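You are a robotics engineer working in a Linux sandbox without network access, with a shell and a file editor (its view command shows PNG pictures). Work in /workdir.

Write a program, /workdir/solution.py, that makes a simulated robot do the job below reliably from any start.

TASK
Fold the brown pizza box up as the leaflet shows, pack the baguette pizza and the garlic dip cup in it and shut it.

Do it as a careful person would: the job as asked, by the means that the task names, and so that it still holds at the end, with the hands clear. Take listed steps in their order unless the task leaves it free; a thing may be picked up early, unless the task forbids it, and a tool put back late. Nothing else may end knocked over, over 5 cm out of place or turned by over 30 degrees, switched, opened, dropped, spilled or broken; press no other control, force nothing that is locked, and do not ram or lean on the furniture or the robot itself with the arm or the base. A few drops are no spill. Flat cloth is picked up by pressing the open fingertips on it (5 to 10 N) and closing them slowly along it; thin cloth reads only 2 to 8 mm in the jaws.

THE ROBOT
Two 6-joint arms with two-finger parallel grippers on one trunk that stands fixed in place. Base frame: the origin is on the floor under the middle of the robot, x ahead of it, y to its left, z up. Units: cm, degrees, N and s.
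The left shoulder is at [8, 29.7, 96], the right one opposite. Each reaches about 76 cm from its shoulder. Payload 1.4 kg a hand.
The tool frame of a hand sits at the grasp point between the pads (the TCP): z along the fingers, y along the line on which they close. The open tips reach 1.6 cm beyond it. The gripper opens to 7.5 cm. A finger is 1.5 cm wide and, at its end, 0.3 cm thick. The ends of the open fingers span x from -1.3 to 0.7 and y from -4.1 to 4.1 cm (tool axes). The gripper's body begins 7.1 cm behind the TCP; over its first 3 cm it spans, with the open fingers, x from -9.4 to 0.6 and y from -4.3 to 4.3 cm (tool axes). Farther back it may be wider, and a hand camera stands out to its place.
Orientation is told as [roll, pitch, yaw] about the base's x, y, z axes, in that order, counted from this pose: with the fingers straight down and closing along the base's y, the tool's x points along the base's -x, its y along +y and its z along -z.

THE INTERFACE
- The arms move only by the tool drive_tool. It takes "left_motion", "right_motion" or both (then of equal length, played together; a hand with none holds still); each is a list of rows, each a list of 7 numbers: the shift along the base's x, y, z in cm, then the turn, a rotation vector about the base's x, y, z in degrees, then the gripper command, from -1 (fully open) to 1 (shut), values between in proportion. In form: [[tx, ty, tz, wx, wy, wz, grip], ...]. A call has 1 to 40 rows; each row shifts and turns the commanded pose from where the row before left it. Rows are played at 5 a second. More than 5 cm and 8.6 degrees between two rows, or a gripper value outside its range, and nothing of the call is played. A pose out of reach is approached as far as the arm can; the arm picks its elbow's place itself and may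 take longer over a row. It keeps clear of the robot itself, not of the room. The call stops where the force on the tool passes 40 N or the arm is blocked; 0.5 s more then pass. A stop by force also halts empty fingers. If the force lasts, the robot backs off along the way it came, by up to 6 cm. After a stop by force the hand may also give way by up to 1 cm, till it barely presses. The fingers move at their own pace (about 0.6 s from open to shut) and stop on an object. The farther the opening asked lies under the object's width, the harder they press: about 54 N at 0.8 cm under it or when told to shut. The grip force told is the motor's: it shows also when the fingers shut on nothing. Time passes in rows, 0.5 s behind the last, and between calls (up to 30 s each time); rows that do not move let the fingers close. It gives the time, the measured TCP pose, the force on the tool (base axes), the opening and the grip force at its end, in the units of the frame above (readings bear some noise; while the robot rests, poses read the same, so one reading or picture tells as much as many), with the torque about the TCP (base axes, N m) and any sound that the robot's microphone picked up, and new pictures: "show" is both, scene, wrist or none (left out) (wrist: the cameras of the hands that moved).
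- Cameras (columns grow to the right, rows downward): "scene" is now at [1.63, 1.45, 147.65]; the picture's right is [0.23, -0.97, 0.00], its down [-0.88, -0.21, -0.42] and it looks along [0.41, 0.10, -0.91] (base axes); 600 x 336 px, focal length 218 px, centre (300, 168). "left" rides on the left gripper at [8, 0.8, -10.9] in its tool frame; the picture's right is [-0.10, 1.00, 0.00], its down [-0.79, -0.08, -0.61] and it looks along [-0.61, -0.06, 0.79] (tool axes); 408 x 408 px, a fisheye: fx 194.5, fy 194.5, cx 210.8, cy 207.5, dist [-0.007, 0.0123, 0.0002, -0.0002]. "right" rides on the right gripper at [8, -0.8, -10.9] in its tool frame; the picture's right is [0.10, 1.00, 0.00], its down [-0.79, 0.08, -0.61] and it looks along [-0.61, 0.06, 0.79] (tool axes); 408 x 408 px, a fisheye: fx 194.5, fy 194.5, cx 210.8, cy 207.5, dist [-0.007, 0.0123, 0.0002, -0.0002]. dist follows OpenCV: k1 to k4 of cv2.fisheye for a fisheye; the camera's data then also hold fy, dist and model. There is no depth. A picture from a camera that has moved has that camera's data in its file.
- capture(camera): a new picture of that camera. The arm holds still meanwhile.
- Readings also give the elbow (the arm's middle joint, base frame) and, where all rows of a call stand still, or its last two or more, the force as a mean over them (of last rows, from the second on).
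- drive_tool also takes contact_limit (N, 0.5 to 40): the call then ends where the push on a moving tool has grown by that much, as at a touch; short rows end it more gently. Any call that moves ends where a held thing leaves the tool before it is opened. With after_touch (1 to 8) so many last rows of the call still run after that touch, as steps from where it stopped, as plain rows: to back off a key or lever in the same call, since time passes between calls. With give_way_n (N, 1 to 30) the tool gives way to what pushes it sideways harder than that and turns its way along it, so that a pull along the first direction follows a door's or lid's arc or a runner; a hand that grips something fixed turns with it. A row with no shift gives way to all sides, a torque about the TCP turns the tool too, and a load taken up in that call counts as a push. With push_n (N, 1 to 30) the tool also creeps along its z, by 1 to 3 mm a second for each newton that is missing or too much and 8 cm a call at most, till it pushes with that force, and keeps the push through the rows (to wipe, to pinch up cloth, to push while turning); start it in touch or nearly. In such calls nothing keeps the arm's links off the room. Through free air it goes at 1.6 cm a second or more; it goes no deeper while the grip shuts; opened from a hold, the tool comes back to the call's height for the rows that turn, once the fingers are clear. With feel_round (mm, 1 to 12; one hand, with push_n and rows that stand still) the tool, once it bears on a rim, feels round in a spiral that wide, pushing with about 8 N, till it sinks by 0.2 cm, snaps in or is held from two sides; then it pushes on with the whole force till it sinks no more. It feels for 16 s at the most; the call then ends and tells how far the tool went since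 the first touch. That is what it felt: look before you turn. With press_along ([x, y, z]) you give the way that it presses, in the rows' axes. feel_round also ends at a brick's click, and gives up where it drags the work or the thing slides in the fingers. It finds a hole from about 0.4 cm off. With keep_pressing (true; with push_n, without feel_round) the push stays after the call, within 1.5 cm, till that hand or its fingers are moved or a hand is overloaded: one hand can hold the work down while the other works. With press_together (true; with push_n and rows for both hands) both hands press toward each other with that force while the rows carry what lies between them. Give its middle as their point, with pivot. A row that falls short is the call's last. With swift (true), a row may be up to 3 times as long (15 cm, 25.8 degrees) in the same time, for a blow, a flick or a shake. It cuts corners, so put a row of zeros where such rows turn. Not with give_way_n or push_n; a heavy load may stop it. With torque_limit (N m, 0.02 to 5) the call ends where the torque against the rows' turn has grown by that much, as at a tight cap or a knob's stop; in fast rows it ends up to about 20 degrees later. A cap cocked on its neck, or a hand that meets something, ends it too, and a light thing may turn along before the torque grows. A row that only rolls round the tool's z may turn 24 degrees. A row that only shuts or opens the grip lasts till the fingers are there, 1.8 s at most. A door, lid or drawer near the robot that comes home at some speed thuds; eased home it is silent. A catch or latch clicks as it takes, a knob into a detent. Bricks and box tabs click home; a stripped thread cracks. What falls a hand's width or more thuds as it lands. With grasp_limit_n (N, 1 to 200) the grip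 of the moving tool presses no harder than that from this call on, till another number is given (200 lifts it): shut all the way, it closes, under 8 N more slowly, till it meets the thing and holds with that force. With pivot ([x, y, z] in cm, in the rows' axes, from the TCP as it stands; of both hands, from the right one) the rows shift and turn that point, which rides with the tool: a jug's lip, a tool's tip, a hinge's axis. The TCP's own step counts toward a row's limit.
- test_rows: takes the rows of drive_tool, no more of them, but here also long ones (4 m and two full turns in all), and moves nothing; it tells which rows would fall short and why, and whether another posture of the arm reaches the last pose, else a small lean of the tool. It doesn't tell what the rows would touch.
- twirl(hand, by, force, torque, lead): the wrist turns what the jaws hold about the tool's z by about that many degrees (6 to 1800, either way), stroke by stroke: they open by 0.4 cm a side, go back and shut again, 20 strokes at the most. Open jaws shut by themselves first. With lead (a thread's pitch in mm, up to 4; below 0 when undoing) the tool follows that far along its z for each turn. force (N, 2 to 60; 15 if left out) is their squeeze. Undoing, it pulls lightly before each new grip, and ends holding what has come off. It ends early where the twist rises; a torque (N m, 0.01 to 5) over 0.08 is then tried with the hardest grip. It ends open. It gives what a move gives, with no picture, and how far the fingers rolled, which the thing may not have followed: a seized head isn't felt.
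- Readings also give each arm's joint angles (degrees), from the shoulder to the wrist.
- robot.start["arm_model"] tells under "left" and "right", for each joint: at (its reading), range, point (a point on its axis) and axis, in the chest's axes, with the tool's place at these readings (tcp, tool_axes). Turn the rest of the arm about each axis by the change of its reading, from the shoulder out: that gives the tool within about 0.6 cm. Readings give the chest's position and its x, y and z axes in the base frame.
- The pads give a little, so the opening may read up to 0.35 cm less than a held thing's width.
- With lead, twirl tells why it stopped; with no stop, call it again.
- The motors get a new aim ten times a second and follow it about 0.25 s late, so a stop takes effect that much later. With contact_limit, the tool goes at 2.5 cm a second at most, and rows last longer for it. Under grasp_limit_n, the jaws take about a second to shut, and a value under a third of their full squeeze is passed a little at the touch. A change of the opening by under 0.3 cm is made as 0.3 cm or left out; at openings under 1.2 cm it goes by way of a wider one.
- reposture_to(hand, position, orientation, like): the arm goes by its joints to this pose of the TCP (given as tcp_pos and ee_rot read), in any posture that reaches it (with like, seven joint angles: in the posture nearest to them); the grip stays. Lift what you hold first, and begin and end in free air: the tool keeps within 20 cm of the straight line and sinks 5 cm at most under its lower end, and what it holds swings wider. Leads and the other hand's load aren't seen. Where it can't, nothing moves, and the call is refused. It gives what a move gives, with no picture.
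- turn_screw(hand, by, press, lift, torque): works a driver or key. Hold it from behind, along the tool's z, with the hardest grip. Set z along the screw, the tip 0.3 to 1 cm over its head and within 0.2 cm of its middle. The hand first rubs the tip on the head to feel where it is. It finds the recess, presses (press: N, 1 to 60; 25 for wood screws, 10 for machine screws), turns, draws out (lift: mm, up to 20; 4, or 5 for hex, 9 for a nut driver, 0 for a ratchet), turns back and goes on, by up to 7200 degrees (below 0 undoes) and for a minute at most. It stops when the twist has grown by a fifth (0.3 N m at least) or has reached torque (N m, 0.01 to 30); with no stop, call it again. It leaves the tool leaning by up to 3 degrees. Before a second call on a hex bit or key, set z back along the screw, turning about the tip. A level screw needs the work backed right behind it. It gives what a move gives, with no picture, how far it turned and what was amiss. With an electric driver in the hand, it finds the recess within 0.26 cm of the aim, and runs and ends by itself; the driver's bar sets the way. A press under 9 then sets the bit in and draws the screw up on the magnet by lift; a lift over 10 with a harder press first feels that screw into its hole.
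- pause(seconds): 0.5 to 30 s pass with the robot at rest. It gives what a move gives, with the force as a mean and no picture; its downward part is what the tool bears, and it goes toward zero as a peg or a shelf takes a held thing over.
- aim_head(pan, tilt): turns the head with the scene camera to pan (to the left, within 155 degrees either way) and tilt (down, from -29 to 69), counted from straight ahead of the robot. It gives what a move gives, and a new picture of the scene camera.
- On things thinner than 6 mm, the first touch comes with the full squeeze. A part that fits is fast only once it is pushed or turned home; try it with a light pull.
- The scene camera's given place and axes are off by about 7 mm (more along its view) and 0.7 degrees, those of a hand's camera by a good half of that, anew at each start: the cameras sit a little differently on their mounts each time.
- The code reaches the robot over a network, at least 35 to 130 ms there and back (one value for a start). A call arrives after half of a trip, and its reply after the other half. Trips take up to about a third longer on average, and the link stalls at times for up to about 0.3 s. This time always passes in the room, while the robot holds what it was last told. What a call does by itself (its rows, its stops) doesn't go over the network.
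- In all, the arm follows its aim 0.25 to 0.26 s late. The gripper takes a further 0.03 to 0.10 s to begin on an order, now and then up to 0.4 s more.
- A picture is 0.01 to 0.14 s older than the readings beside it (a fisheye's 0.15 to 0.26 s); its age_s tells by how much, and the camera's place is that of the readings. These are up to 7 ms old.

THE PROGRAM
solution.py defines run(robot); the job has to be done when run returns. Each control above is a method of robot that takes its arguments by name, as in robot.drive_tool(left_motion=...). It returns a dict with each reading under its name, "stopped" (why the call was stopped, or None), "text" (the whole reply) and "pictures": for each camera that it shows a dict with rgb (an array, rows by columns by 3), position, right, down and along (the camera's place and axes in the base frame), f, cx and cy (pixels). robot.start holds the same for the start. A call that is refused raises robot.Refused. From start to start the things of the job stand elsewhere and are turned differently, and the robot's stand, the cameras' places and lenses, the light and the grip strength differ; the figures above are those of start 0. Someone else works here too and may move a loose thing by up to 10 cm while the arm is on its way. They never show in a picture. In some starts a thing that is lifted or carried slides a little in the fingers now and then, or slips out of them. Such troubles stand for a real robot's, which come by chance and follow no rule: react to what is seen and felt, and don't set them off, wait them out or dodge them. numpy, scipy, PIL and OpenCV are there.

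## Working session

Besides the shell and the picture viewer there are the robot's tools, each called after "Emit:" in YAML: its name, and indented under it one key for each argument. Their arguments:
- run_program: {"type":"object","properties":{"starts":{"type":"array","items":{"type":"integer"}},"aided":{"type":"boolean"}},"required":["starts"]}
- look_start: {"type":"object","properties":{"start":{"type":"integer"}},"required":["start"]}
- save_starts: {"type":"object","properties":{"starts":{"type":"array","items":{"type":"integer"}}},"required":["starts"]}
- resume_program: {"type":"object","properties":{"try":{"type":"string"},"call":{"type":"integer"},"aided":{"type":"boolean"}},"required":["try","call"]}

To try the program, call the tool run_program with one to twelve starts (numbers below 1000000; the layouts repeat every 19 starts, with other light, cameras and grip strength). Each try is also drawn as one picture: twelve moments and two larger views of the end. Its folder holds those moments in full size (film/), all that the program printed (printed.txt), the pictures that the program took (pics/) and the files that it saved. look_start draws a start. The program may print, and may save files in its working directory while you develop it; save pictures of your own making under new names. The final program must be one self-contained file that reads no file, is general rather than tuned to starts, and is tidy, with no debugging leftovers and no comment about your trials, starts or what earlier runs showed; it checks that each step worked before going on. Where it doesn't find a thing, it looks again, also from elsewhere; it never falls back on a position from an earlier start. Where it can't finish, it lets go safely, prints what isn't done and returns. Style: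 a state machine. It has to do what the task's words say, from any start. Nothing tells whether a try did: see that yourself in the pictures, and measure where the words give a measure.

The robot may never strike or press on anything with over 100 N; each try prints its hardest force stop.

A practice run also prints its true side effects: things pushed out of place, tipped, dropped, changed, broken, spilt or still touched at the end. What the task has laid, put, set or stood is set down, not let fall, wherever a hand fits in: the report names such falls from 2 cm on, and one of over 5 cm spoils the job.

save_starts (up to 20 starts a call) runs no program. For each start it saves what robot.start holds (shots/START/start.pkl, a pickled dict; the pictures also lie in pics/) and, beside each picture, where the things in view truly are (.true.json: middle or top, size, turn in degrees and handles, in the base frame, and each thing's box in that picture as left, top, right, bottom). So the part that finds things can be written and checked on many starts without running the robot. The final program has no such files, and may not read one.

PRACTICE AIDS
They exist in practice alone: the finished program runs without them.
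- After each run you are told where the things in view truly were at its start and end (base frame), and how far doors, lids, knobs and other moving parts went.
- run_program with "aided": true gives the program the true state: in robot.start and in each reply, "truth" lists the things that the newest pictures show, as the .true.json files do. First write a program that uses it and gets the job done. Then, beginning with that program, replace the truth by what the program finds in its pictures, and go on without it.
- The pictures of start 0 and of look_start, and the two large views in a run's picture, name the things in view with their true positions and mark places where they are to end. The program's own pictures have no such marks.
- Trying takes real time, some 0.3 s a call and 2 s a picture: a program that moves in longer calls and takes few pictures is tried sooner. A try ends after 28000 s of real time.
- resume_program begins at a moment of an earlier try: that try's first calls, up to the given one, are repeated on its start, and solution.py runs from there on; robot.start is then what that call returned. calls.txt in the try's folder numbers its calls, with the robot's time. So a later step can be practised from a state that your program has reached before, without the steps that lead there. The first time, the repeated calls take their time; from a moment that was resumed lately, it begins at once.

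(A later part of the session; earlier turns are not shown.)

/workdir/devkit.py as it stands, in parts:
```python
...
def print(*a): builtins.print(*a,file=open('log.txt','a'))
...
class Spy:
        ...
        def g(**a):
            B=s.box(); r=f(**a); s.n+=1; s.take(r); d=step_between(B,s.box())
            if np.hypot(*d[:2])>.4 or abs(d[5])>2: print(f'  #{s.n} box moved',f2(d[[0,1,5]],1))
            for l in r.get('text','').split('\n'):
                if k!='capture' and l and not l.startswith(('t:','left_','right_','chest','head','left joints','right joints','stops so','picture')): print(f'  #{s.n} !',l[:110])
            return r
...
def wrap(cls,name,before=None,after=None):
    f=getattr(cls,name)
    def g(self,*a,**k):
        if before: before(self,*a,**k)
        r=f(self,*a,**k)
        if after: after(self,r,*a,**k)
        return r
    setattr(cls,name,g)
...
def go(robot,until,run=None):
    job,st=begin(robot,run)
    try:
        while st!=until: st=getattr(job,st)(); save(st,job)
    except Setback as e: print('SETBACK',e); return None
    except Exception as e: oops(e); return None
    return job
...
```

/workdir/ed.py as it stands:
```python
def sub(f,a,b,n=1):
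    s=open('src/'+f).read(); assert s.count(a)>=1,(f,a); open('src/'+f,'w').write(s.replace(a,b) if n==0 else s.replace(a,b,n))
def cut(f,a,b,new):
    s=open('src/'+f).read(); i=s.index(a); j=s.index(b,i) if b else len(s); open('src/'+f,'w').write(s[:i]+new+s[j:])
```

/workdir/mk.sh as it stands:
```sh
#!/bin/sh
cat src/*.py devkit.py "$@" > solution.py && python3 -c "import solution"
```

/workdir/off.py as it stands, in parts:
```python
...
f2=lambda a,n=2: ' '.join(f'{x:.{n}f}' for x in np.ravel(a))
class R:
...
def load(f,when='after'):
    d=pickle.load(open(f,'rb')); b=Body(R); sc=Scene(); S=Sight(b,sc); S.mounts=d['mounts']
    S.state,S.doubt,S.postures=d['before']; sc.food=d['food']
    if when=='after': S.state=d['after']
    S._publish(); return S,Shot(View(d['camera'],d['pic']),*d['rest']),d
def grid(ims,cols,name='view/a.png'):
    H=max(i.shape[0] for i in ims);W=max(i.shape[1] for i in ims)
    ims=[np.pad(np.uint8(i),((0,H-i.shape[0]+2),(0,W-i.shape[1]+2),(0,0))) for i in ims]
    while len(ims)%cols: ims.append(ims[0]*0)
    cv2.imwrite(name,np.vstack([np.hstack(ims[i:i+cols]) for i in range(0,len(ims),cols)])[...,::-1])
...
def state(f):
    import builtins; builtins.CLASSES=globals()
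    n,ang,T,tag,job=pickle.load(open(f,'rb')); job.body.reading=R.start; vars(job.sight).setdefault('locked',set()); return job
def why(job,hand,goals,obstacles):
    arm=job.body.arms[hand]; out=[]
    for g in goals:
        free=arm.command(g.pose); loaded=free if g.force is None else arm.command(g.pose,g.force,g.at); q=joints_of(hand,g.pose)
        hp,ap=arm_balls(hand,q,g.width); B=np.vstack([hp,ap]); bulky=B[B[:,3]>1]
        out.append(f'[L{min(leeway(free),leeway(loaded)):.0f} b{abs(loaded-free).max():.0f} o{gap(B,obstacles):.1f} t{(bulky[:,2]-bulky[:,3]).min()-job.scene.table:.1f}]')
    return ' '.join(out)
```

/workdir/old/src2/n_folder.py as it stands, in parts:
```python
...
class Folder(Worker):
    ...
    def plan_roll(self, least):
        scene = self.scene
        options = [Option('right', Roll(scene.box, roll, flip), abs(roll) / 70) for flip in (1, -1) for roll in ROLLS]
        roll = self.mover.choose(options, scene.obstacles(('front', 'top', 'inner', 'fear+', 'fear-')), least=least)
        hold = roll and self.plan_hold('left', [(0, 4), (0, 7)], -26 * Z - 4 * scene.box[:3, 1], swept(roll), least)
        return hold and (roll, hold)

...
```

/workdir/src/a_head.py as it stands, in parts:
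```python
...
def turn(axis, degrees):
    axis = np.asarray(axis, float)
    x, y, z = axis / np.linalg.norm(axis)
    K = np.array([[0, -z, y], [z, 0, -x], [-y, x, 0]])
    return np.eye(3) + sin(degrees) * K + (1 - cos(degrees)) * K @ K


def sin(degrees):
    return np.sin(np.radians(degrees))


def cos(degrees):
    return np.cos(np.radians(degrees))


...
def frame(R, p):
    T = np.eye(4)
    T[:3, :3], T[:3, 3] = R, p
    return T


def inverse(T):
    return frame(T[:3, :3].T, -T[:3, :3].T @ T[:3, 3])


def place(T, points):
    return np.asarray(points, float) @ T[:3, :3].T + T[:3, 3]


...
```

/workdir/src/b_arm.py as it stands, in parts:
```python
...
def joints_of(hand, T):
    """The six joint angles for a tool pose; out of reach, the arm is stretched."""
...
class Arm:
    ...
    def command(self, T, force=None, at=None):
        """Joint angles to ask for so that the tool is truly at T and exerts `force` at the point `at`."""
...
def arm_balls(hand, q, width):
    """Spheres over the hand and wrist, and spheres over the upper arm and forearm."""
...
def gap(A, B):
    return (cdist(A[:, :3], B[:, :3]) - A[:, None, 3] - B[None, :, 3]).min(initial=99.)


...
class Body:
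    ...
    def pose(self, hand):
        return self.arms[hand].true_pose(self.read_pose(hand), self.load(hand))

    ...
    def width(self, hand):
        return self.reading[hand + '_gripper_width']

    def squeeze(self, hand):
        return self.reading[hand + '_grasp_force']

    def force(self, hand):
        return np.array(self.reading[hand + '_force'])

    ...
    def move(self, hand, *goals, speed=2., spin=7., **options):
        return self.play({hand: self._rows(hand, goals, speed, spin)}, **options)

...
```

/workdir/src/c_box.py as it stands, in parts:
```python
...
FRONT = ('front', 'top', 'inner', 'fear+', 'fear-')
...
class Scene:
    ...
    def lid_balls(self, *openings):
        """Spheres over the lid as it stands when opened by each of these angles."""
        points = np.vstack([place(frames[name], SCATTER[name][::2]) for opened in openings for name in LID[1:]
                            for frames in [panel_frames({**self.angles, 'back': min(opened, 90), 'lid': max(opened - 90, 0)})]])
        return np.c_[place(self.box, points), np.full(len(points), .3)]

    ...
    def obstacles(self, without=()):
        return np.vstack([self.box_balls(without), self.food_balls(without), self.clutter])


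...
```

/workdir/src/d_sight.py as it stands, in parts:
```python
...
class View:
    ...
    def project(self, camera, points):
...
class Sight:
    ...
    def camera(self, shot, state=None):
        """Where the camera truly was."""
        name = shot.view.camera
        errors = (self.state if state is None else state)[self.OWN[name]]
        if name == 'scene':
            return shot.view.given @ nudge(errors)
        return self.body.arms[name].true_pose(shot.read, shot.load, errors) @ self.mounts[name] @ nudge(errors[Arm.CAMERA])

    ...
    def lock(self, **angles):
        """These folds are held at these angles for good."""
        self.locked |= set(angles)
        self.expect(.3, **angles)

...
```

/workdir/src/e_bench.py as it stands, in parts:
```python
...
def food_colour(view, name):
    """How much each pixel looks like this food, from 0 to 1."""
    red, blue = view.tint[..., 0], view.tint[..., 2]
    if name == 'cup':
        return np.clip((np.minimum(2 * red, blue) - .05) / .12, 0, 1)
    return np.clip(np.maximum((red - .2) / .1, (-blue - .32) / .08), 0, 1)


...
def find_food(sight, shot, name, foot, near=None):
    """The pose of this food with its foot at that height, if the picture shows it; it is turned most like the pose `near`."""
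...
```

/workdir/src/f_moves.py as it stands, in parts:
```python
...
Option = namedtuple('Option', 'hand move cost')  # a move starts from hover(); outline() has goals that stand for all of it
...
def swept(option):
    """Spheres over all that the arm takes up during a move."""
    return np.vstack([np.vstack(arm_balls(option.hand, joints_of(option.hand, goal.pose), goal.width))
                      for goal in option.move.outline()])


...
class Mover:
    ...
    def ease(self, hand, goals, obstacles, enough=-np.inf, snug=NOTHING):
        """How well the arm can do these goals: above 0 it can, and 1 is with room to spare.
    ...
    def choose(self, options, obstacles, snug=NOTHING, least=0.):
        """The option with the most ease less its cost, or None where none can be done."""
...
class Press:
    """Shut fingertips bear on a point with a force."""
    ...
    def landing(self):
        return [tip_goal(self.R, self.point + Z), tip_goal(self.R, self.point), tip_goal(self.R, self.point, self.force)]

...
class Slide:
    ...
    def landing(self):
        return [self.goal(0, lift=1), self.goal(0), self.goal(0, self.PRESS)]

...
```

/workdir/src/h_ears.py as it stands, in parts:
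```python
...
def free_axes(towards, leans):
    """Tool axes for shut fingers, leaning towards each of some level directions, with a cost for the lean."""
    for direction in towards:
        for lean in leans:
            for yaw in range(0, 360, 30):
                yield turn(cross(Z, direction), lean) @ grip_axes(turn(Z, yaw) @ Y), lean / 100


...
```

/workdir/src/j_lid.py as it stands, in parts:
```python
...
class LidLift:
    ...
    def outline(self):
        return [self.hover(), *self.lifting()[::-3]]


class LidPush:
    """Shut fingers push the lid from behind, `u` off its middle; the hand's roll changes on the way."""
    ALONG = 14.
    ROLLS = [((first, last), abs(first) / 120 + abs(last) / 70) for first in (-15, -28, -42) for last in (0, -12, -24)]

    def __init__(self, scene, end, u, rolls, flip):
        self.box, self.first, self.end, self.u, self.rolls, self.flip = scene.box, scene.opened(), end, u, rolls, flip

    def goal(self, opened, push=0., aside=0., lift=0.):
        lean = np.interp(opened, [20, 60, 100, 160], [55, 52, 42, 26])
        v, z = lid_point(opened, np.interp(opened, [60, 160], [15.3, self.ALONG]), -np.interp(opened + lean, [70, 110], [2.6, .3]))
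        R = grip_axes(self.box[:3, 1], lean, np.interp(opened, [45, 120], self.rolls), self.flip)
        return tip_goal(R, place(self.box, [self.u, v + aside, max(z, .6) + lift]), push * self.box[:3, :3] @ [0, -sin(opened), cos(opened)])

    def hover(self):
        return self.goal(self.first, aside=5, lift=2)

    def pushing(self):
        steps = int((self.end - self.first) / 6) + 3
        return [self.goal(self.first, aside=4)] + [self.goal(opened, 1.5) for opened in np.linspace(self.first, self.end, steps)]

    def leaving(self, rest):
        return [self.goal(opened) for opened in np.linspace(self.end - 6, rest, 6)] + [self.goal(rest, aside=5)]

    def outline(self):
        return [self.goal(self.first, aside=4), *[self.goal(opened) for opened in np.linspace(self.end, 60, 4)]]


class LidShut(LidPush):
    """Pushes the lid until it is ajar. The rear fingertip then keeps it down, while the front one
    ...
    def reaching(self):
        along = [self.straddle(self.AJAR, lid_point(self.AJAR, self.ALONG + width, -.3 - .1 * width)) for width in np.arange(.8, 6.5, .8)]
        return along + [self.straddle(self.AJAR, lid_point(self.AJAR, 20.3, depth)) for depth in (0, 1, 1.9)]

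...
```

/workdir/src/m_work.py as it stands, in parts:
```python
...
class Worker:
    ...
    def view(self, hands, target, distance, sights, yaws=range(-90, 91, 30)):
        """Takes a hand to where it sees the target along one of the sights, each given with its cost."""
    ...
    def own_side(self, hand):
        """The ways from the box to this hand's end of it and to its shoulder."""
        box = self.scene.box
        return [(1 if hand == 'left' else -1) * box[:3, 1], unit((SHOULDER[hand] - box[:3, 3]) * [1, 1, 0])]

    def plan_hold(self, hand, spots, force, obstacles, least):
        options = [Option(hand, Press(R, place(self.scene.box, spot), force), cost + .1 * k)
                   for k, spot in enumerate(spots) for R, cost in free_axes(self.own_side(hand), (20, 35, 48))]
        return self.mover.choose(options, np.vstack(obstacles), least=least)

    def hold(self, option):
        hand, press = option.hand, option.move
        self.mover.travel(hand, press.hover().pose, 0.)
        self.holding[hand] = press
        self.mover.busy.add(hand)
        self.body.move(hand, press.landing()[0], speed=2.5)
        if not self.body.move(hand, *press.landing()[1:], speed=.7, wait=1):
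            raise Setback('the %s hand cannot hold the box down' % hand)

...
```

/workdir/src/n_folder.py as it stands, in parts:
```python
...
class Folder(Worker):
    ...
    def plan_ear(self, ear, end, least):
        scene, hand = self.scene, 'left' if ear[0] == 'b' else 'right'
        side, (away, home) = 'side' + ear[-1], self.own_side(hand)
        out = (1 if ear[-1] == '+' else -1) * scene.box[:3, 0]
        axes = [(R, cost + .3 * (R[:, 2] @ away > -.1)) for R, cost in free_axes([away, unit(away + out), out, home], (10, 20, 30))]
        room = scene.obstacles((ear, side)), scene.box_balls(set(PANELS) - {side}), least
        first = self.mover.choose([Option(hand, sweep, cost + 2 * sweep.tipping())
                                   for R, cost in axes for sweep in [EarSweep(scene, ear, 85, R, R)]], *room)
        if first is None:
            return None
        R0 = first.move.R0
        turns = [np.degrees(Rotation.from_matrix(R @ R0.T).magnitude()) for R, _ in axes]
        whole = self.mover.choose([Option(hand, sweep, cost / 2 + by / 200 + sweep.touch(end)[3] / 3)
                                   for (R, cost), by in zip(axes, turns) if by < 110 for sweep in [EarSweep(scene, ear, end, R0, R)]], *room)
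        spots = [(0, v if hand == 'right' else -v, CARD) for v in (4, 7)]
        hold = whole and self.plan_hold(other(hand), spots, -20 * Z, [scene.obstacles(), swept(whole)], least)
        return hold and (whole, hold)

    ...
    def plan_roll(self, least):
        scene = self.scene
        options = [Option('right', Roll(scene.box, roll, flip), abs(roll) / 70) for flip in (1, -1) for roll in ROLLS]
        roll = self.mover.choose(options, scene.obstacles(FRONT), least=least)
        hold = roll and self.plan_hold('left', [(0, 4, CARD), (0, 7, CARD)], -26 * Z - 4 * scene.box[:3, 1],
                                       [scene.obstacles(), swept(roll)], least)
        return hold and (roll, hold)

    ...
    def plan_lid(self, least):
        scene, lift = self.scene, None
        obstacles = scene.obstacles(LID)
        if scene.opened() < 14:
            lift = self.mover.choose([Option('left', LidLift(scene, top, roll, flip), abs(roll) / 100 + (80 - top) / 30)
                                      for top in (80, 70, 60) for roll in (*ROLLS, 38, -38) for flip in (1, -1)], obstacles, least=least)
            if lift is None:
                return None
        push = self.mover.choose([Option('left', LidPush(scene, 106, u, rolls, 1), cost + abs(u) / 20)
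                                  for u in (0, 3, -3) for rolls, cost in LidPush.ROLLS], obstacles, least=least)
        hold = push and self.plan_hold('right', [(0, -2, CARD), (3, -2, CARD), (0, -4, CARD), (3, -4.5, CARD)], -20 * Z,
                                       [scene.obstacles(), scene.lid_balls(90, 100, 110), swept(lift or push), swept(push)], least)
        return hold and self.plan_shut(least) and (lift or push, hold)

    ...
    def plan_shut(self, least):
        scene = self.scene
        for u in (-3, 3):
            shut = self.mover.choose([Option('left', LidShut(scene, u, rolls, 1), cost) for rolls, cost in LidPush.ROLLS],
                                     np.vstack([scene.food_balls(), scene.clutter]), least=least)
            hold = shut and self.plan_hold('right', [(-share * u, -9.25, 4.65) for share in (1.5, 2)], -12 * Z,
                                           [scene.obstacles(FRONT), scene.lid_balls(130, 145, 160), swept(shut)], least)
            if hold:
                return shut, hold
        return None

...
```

```bash
cd /workdir && cat > t.py <<'E'
exec(open('off.py').read())
job=state('runs/061_start0/state_464.pkl'); sc=job.scene; 
sc.box=frame(turn(Z,2),[40,15,74.1]); sc.angles.update(back=35,lid=3)
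for rolls in ((0,-12),(-15,-12),(-28,-12),(-42,-12)):
    m=LidShut(sc,-3,rolls,1); print(rolls,why(job,'left',m.outline(),sc.clutter)); print('   ',[f2(job.body.arms['left'].command(g.pose),0) for g in m.outline()[:1]+m.outline()[4:5]])
E
time python3 t.py; grep -n "^Goal\|def leeway" -A2 src/b_arm.py | head
```

```text
(0, -12) [L-14 b0 o8.8 t12.0] [L53 b0 o28.6 t14.2] [L54 b0 o30.7 t17.3] [L29 b0 o28.0 t17.3] [L2 b0 o21.5 t17.3] [L46 b0 o29.3 t15.4] [L23 b2 o27.0 t9.3] [L60 b2 o27.1 t10.3]
    ['42 63 55 102 -39 54', '31 39 84 86 -46 40']
(-15, -12) [L4 b0 o9.2 t12.2] [L53 b0 o28.6 t14.2] [L54 b0 o30.7 t17.3] [L37 b0 o30.1 t17.3] [L17 b0 o22.0 t17.3] [L46 b0 o29.3 t15.4] [L23 b2 o27.0 t9.3] [L60 b2 o27.1 t10.3]
    ['47 51 76 84 -48 51', '35 29 98 71 -52 34']
(-28, -12) [L21 b0 o9.7 t11.8] [L53 b0 o28.6 t14.2] [L54 b0 o30.7 t17.3] [L42 b0 o31.9 t17.3] [L32 b0 o22.9 t17.3] [L46 b0 o29.3 t15.4] [L23 b2 o27.0 t9.3] [L60 b2 o27.1 t10.3]
    ['50 42 92 67 -56 46', '37 20 111 55 -56 27']
(-42, -12) [L24 b0 o11.0 t10.9] [L53 b0 o28.6 t14.2] [L54 b0 o30.7 t17.3] [L42 b0 o33.2 t17.3] [L27 b0 o24.5 t17.3] [L46 b0 o29.3 t15.4] [L23 b2 o27.0 t9.3] [L60 b2 o27.1 t10.3]
    ['54 33 110 44 -64 35', '40 11 125 35 -61 16']
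33:def leeway(q):
34-    """The least margin to a joint's limit or to the stretched elbow."""
35-    return min(q[2] - FORE_BEND - 8, 175 - q[2], 88 - abs(q[3]), 88 - abs(q[4]), 118 - abs(q[5]))
--
142:Goal = namedtuple('Goal', 'pose width force at', defaults=[None] * 4)
143-
144-
real	0m0.559s
user	0m0.703s
sys	0m0.048s
```

```bash
cd /workdir && cat > t.py <<'E'
exec(open('off.py').read())
job=state('runs/061_start0/state_464.pkl'); sc=job.scene; 
sc.box=frame(turn(Z,2),[40,15,74.1]); sc.angles.update(back=35,lid=3)
for ul,ur in ((-3,6),(3,-6),(-3,7.5),(4,-7.5)):
    m=LidShut(sc,ul,(-28,-12),1); sw=swept(Option('left',m,0)); res=[]
    for R_,c in free_axes(job.own_side('right'),(20,35,48,58)):
        p=Press(R_,place(sc.box,[ur,-9.25,4.65]),-12*Z)
        res.append((job.mover.ease('right',p.outline(),np.vstack([sw,sc.lid_balls(130,145,160)])),p))
    res.sort(key=lambda r:-r[0])
    for e,p in res[:3]: print(ul,ur,f'{e:.2f}',f2(p.R[:,2],1),'|',f2(p.R[:,0],1),why(job,'right',p.outline(),sw),why(job,'right',p.outline(),sc.lid_balls(130,145,160)),why(job,'right',p.outline(),sc.obstacles(FRONT)))
E
time python3 t.py
```

```text
-3 6 -1.48 -0.0 0.8 -0.5 | 0.0 0.5 0.8 [L-14 b0 o-1.9 t6.6] [L-14 b10 o-0.9 t0.6] [L-14 b0 o1.9 t6.6] [L-14 b10 o2.1 t0.6] [L-14 b0 o5.0 t6.6] [L-14 b10 o0.2 t0.6]
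-3 6 -1.88 -0.0 0.8 -0.5 | -1.0 -0.0 0.0 [L35 b0 o-2.3 t11.3] [L35 b10 o-2.5 t5.3] [L35 b0 o2.0 t11.3] [L35 b10 o1.5 t5.3] [L35 b0 o6.7 t11.3] [L35 b10 o2.0 t5.3]
-3 6 -1.88 -0.0 0.3 -0.9 | -0.9 0.5 0.2 [L10 b0 o-2.5 t14.7] [L22 b7 o-2.5 t8.7] [L10 b0 o0.9 t14.7] [L22 b7 o-0.0 t8.7] [L10 b0 o7.4 t14.7] [L22 b7 o2.1 t8.7]
3 -6 -0.04 -0.0 0.8 -0.5 | -0.5 0.5 0.7 [L8 b0 o0.2 t6.8] [L8 b10 o1.8 t0.8] [L8 b0 o1.9 t6.8] [L8 b10 o2.0 t0.8] [L8 b0 o6.7 t6.8] [L8 b10 o2.8 t0.8]
3 -6 -0.73 -0.0 0.8 -0.5 | 1.0 0.0 -0.0 [L-3 b0 o-0.8 t11.6] [L-2 b13 o1.9 t5.6] [L-3 b0 o2.0 t11.6] [L-2 b13 o1.4 t5.6] [L-3 b0 o6.7 t11.6] [L-2 b13 o2.1 t5.6]
3 -6 -0.74 0.5 0.7 -0.5 | -0.6 0.7 0.3 [L8 b0 o-0.8 t9.0] [L8 b15 o2.1 t3.0] [L8 b0 o1.8 t9.0] [L8 b15 o1.5 t3.0] [L8 b0 o6.6 t9.0] [L8 b15 o1.8 t3.0]
-3 7.5 -1.15 -0.0 0.8 -0.5 | 0.0 0.5 0.8 [L-13 b0 o-1.0 t6.6] [L-13 b11 o-0.4 t0.6] [L-13 b0 o1.9 t6.6] [L-13 b11 o2.3 t0.6] [L-13 b0 o4.8 t6.6] [L-13 b11 o-0.4 t0.6]
-3 7.5 -1.47 -0.0 0.7 -0.7 | -0.5 -0.6 -0.6 [L38 b0 o-1.0 t11.9] [L43 b7 o-1.9 t5.9] [L38 b0 o2.0 t11.9] [L43 b7 o0.8 t5.9] [L38 b0 o6.9 t11.9] [L43 b7 o1.6 t5.9]
-3 7.5 -1.65 -0.0 0.3 -0.9 | -0.9 0.5 0.2 [L-9 b0 o-1.9 t14.6] [L6 b7 o-2.2 t8.7] [L-9 b0 o1.7 t14.6] [L6 b7 o0.5 t8.7] [L-9 b0 o7.1 t14.6] [L6 b7 o1.4 t8.7]
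4 -7.5 -0.14 -0.0 0.8 -0.5 | -0.5 0.5 0.7 [L7 b0 o0.1 t6.8] [L7 b10 o3.0 t0.8] [L7 b0 o2.0 t6.8] [L7 b10 o1.9 t0.8] [L7 b0 o6.1 t6.8] [L7 b10 o1.7 t0.8]
4 -7.5 -0.15 0.5 0.7 -0.5 | -0.6 0.7 0.3 [L7 b0 o0.1 t9.0] [L7 b16 o2.8 t3.0] [L7 b0 o2.2 t9.0] [L7 b16 o2.3 t3.0] [L7 b0 o6.3 t9.0] [L7 b16 o1.0 t3.0]
4 -7.5 -0.15 0.5 0.7 -0.5 | 0.6 -0.7 -0.3 [L33 b0 o0.1 t11.9] [L29 b15 o2.4 t5.9] [L33 b0 o1.8 t11.9] [L29 b15 o2.2 t5.9] [L33 b0 o6.4 t11.9] [L29 b15 o0.7 t5.9]
real	0m3.059s
user	0m3.181s
sys	0m0.062s
```

```bash
cd /workdir && python3 - <<'E'
exec(open('ed.py').read())
sub('j_lid.py',"    ALONG = 14.\n","    ALONG = 13.\n")
sub('j_lid.py',"np.arange(.8, 6.5, .8)","np.arange(.8, 7.3, .8)")
sub('j_lid.py',"20.3","20.15",0)
cut('m_work.py','    def plan_hold(','    def hold(','''    def plan_hold(self, hand, spots, force, avoid, least, leans=(20, 35), without=()):
        """A way to hold the box down at one of the spots that keeps off the spheres `avoid`."""
        presses = [(Press(R, place(self.scene.box, spot), force), cost + .1 * k)
                   for k, spot in enumerate(spots) for R, cost in free_axes(self.own_side(hand), leans)]
        options = [Option(hand, press, cost + max(3 - room, 0) / 2) for press, cost in presses
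                   for room in [gap(np.vstack(arm_balls(hand, joints_of(hand, press.landing()[-1].pose), 0)), avoid)] if room > .8]
        return self.mover.choose(options, self.scene.obstacles(without), least=least)

''')
sub('n_folder.py',"[scene.obstacles(), swept(whole)]","swept(whole)")
sub('n_folder.py',",\n                                       [scene.obstacles(), swept(roll)], least)",", swept(roll), least)")
sub('n_folder.py',"[scene.obstacles(), scene.lid_balls(90, 100, 110), swept(lift or push), swept(push)], least)","np.vstack([scene.lid_balls(90, 100, 110), swept(lift or push), swept(push)]), least, (20, 35, 45))")
sub('n_folder.py',"for u in (-3, 3):","for u in (3.5, -3.5):")
sub('n_folder.py',"""[(-share * u, -9.25, 4.65) for share in (1.5, 2)], -12 * Z,
                                           [scene.obstacles(FRONT), scene.lid_balls(130, 145, 160), swept(shut)], least)""","""[(-2 * u, -9.25, 4.65)], -12 * Z,
                                           np.vstack([scene.lid_balls(130, 145, 160), swept(shut)]), least, (40, 50, 58), FRONT)""")
E
cat > t.py <<'E'
exec(open('off.py').read())
job=state('runs/061_start0/state_464.pkl'); sc=job.scene; 
for x,y,yaw in ((40,15,2),(37,16,-8),(44,15,2),(43,19,10),(36,4,-4),(36,15,6)):
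  sc.box=frame(turn(Z,yaw),[x,y,74.1]); print('--',x,y,yaw)
  for back in (0,15):
    sc.angles.update(back=back,lid=3*(back>0)); p=job.plan_lid(0.); print(back,p and (type(p[0].move).__name__,getattr(p[0].move,'rolls',0),f2(place(inverse(sc.box),p[1].move.point),0)),end=' ')
  sc.angles.update(back=35); p=job.plan_shut(0.)
  if p:
    m,h=p[0].move,p[1].move; print(m.u,m.rolls,f2(h.R[:,2],1),'|',f2(h.R[:,0],1),why(job,'right',h.outline()[1:],swept(p[0])))
E
time python3 t.py
```

```text
-- 40 15 2
0 ('LidLift', 0, '0 -2 0') 15 ('LidPush', (-28, 0), '0 -2 0') 3.5 (-28, -12) -0.0 0.8 -0.5 | -0.9 0.3 0.4 [L38 b10 o3.1 t2.3]
-- 37 16 -8
0 None 15 ('LidPush', (-42, 0), '0 -2 0') 3.5 (-42, 0) 0.1 0.8 -0.5 | -0.9 0.3 0.3 [L28 b11 o3.9 t3.1]
-- 44 15 2
0 ('LidLift', 0, '-0 -2 0') 15 ('LidPush', (-28, 0), '-0 -2 0') 3.5 (-28, -12) -0.0 0.8 -0.5 | -0.9 0.3 0.4 [L37 b10 o3.5 t2.3]
-- 43 19 10
0 ('LidLift', 0, '0 -2 0') 15 ('LidPush', (-42, 0), '0 -2 0') 3.5 (-28, -12) -0.1 0.8 -0.6 | -0.4 0.5 0.7 [L14 b11 o1.9 t2.2]
-- 36 4 -4
0 ('LidLift', 0, '0 -2 0') 15 ('LidPush', (-15, 0), '0 -2 0') 3.5 (-15, -24) 0.1 0.8 -0.5 | 0.9 -0.3 -0.4 [L11 b12 o2.2 t6.0]
-- 36 15 6
0 ('LidLift', 0, '0 -2 0') 15 ('LidPush', (-42, 0), '0 -2 0') 3.5 (-28, 0) -0.1 0.8 -0.5 | -0.8 0.2 0.5 [L37 b10 o5.2 t2.0]
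real	0m6.941s
user	0m7.056s
sys	0m0.068s
```

```bash
cd /workdir && cat > r.py <<'E'
VERBOSE=False
def run(robot):
    wrap(Job,'raise_back',lambda s: s.sight.lock(**dict(zip(FRONT + ('side+', 'side-'), (89.4, 86, 93, 89.5, 89.5, 89, 89)))))
    wrap(Job,'shut',lambda s: wrap(Body,'move',None,lambda b,r,h,*a,**k: print('  ',h,r,state('back lid flap wing+ wing-'),f2(place(inverse(JOB.scene.box),b.pose(h)[:3,3]),1),b.width(h),b.squeeze(h),f2(b.force(h),0))))
    go(robot,'done',('061_start0',464))
E
./mk.sh r.py
```

```text
(no output)
```

Emit:
resume_program:
  try: "061_start0"
  call: 464
  aided: true

```text
start 0: the program ran to its end; ended at 1393 s after 66 calls; force stops 2, the hardest at 40 N; side effects: none; picture: runs/064_start0/film.png
truly, at the start (base frame, cm): brown pizza box middle [40.0, 25.4, 74.1], turned -15.0 degrees; baguette pizza middle [43.1, -3.2, 75.3], turned -5.0 degrees; brown pizza box inside top [40.0, 25.6, 74.3], turned -15.0 degrees; garlic dip cup middle [61.0, 14.1, 75.4], turned 53.0 degrees; brown pizza box left side middle [29.2, 28.3, 74.1], turned to 0.0 degrees (shut 90.0, open 0.0); brown pizza box left front ear middle [26.1, 16.8, 74.1], turned to -0.0 degrees (shut 90.0, open 0.0); brown pizza box left back ear middle [32.2, 39.6, 74.1], turned to 0.0 degrees (shut 90.0, open 0.0); brown pizza box front wall middle [37.0, 14.1, 74.1], turned to -0.0 degrees (shut 90.0, open 0.0); brown pizza box wall top middle [36.3, 11.7, 74.1], turned to 0.0 degrees (shut 90.0, open 0.0); brown pizza box back wall middle [43.0, 36.7, 74.1], turned to -0.0 degrees (shut 90.0, open 0.0); brown pizza box inner wall middle [35.7, 9.3, 74.1], turned to 0.0 degrees (shut 90.0, open 0.0); brown pizza box right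 side middle [50.8, 22.5, 74.1], turned to 0.0 degrees (shut 90.0, open 0.0); brown pizza box right front ear middle [47.7, 11.0, 74.1], turned to -0.0 degrees (shut 90.0, open 0.0); brown pizza box left lid wing middle [36.1, 50.5, 74.1], turned to 0.0 degrees (shut 90.0, open 0.0); brown pizza box right back ear middle [53.8, 33.8, 74.1], turned to 0.0 degrees (shut 90.0, open 0.0); brown pizza box lid middle [45.9, 47.6, 74.1], turned to 0.0 degrees (shut 90.0, open 0.0)
truly, at the end (base frame, cm): brown pizza box middle [37.4, 3.7, 74.1], turned -6.0 degrees; baguette pizza middle [35.6, 4.3, 75.6], turned 39.0 degrees; brown pizza box inside top [37.5, 3.9, 74.3], turned -6.0 degrees; garlic dip cup middle [41.2, -0.4, 75.7], turned 47.0 degrees; brown pizza box left front ear middle [30.1, -4.8, 76.4], turned to 89.5 degrees (shut 90.0, open 0.0); brown pizza box front wall middle [36.4, -5.8, 76.3], turned to 89.3 degrees (shut 90.0, open 0.0); brown pizza box right side middle [46.5, 2.8, 76.3], turned to 88.9 degrees (shut 90.0, open 0.0); brown pizza box inner wall middle [36.5, -5.1, 76.4], turned to 92.9 degrees (shut 90.0, open 0.0); brown pizza box wall top middle [36.5, -5.5, 78.5], turned to 86.1 degrees (shut 90.0, open 0.0); brown pizza box right back ear middle [45.0, 12.2, 76.3], turned to 91.0 degrees (shut 90.0, open 0.0); brown pizza box left side middle [28.4, 4.7, 76.3], turned to 88.9 degrees (shut 90.0, open 0.0); brown pizza box back wall middle [38.6, 14.9, 75.5], turned to 37.9 degrees (shut 90.0, open 0.0); brown pizza box left back ear middle [31.8, 13.4, 76.3], turned to 95.4 degrees (shut 90.0, open 0.0); brown pizza box right lid wing middle [48.0, 22.1, 83.8], turned to 90.6 degrees (shut 90.0, open 0.0); brown pizza box lid middle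 [39.6, 23.8, 82.3], turned to -0.3 degrees (shut 90.0, open 0.0); brown pizza box left lid wing middle [31.0, 23.9, 83.8], turned to 92.4 degrees (shut 90.0, open 0.0)
truly, parts that move: brown pizza box left side turns from 90 (shut) to 0 (open) degrees: 0 at the start, 0 to 145.1 on the way, 88.9 at the end; brown pizza box left front ear turns from 90 (shut) to 0 (open) degrees: -0 at the start, -25.1 to 154.4 on the way, 89.5 at the end; brown pizza box left back ear turns from 90 (shut) to 0 (open) degrees: 0 at the start, -25.1 to 172 on the way, 95.4 at the end; brown pizza box front wall turns from 90 (shut) to 0 (open) degrees: -0 at the start, -0.1 to 90.8 on the way, 89.3 at the end; brown pizza box wall top turns from 90 (shut) to 0 (open) degrees: 0 at the start, 0 to 97.4 on the way, 86.1 at the end; brown pizza box back wall turns from 90 (shut) to 0 (open) degrees: -0 at the start, -0.1 to 90.7 on the way, 37.9 at the end; brown pizza box inner wall turns from 90 (shut) to 0 (open) degrees: 0 at the start, 0 to 103.8 on the way, 92.9 at the end; brown pizza box right side turns from 90 (shut) to 0 (open) degrees: 0 at the start, 0 to 147.5 on the way, 88.9 at the end
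```

```bash
cd /workdir && ./L 75
```

```text
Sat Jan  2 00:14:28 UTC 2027
== runs/064_start0
SLIDE 37.7 16.5 -7.9 -> 38.0 13.0 -6.0
  slide from 37.7 16.5 -7.9 ('left', '0 4', '1.0 0.0 0.0', '0.0 0.0 -1.0')
  #466 see l ok 147 1.00 -0.1 0.0 0.2 0.0 bear+=94/91~1
  #469 box moved 0.3 -2.5 2.0
  #471 see s ok 204 1.00 0.0 -0.2 0.2 -0.0 bear+=94/91~2
  #472 see l ok 151 0.99 0.0 -0.1 0.2 -0.0 
  slid 38.1 13.8 -6.0
  #485 box moved -0.7 -10.2 0.0
  #486 see l ok 331 0.98 -0.1 -0.0 0.2 0.0 bear+=94/91~1 lid=2/-1~1
  #491 see l ok 132 0.67 -0.1 -0.1 0.2 0.2 bear+=94/91~1
  #497 see l ok 253 0.85 -0.0 -0.2 0.2 0.1 lid=3/-0~1
=== pack at #497 t=1297 #497 side-=89 fear-=90 bear-=95 front=89 top=86 back=38 inner=93 side+=89 fear+=90 wing-=92 bear+=91 flap=63 wing+=91
  #499 food baguette  55.1 -7.6 30.0 true 55.3 -7.5 75.3 30.0 0.0
CARRY right baguette 55.1 -7.6 30.0 -> 36.6 4.9 39.1 true 55.3 -7.5 75.3 30.0 0.0
  #502 food baguette  56.1 -7.3 30.0 true 55.3 -7.5 75.3 30.0 0.0
  #505 ! stopped in row 7 (right hand): the held thing left the tool; the commanded pose is now the measured one
  #505 held right 4.27 4.4 0.3 -0.0 -0.9 true 55.5 -7.4 75.3 30.0 2.0
  #506 held right 4.27 4.6 0.3 0.0 -1.0 true 35.8 4.3 77.3 39.0 2.0
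  #507 see r ok 165 0.99 -0.0 -0.1 0.2 0.2 
  #507 food baguette {'held': True} 36.8 4.9 39.0 true 35.8 4.3 77.3 39.0 2.0
  #510 food baguette  36.2 4.5 40.5 true 35.6 4.3 75.6 39.0 0.0
  #512 food baguette  35.9 4.3 40.5 true 35.6 4.3 75.6 39.0 0.0
  #514 food cup  60.6 14.0 0.0 true 61.0 14.1 75.4 53.0 0.0
CARRY left cup 60.6 14.0 0.0 -> 41.3 -0.7 -5.8 true 61.0 14.1 75.4 53.0 0.0
  #517 food cup  61.0 14.1 0.0 true 61.0 14.1 75.4 53.0 0.0
  #520 held left 5.02 7.1 0.1 -0.1 -1.0 true 60.7 14.3 75.5 52.0 0.0
  #521 held left 5.02 6.7 0.1 -0.1 -1.0 true 41.1 -0.2 80.3 47.0 0.0
  #522 food cup {'held': True} 41.1 -0.4 -5.2 true 41.1 -0.2 80.3 47.0 0.0
  #525 food cup  41.4 -0.4 -5.8 true 41.2 -0.4 75.7 47.0 0.0
  #527 food cup  41.3 -0.5 -5.8 true 41.2 -0.4 75.7 47.0 0.0
=== shut at #527 t=1381 #527 
   right True #528 back=38 lid=-0 flap=63 wing+=91 wing-=92 -6.9 -10.6 11.6 0.0 16.1 -0 -1 1
   right True #529 back=38 lid=-0 flap=63 wing+=91 wing-=92 -7.0 -10.6 6.6 0.0 15.6 -0 0 1
  #530 ! right hand out of reach, approached as far as the arm can: row 13 (row 13: the arm would meet the robot's body
   right False #530 back=38 lid=-0 flap=63 wing+=91 wing-=92 -10.2 -14.1 1.3 0.0 15.8 1 -0 1
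SETBACK the right hand cannot hold the box down
```

```bash
cd /workdir && cat > t.py <<'E'
exec(open('off.py').read())
ims=[]
for n,held in ((499,0),(502,0),(507,1),(510,0)):
    S,sh,d=load(f'runs/064_start0/shot_{n:04d}.pkl'); t=d['T']['baguette pizza']; T=frame(turn(Z,t['yaw']),np.array(t['centre'])-[0,0,1.3-.15])
    p=find_food(S,sh,'baguette',T[2,3],T); print(n,f2((inverse(T)@p)[:3,3]),f2(place(inverse(T),S.camera(sh)[:3,3]),1))
    im=np.clip(d['pic']['rgb']*(215/np.percentile(d['pic']['rgb'],90)),0,255).astype(np.uint8); col=np.uint8(255*food_colour(sh.view,'baguette')*sh.view.clear)
    im=np.hstack([im,np.dstack([col,col,np.uint8(sh.view.clear*90)])])
    a=np.arange(0,360,10); 
    for z,c in ((1.3,(0,0,255)),(2.6,(0,255,0))):
        P=np.c_[2.6*cos(a)+4.9*np.sign(cos(a)),2.6*sin(a),np.full(len(a),z)]
        for q in sh.view.project(S.camera(sh),place(T,P)): cv2.circle(im,tuple(np.int32(q)),1,c,-1)
    ims.append(np.hstack([im[:330,90:330],im[:330,498:738]]))
grid(ims,2)
E
python3 t.py
```

```text
499 -0.19 0.04 0.00 -7.3 3.7 22.9
502 0.86 -0.15 0.00 -10.0 0.7 15.6
507 1.33 -0.23 0.00 -8.8 0.6 10.5
510 0.62 -0.22 0.00 -8.7 0.6 16.3
```

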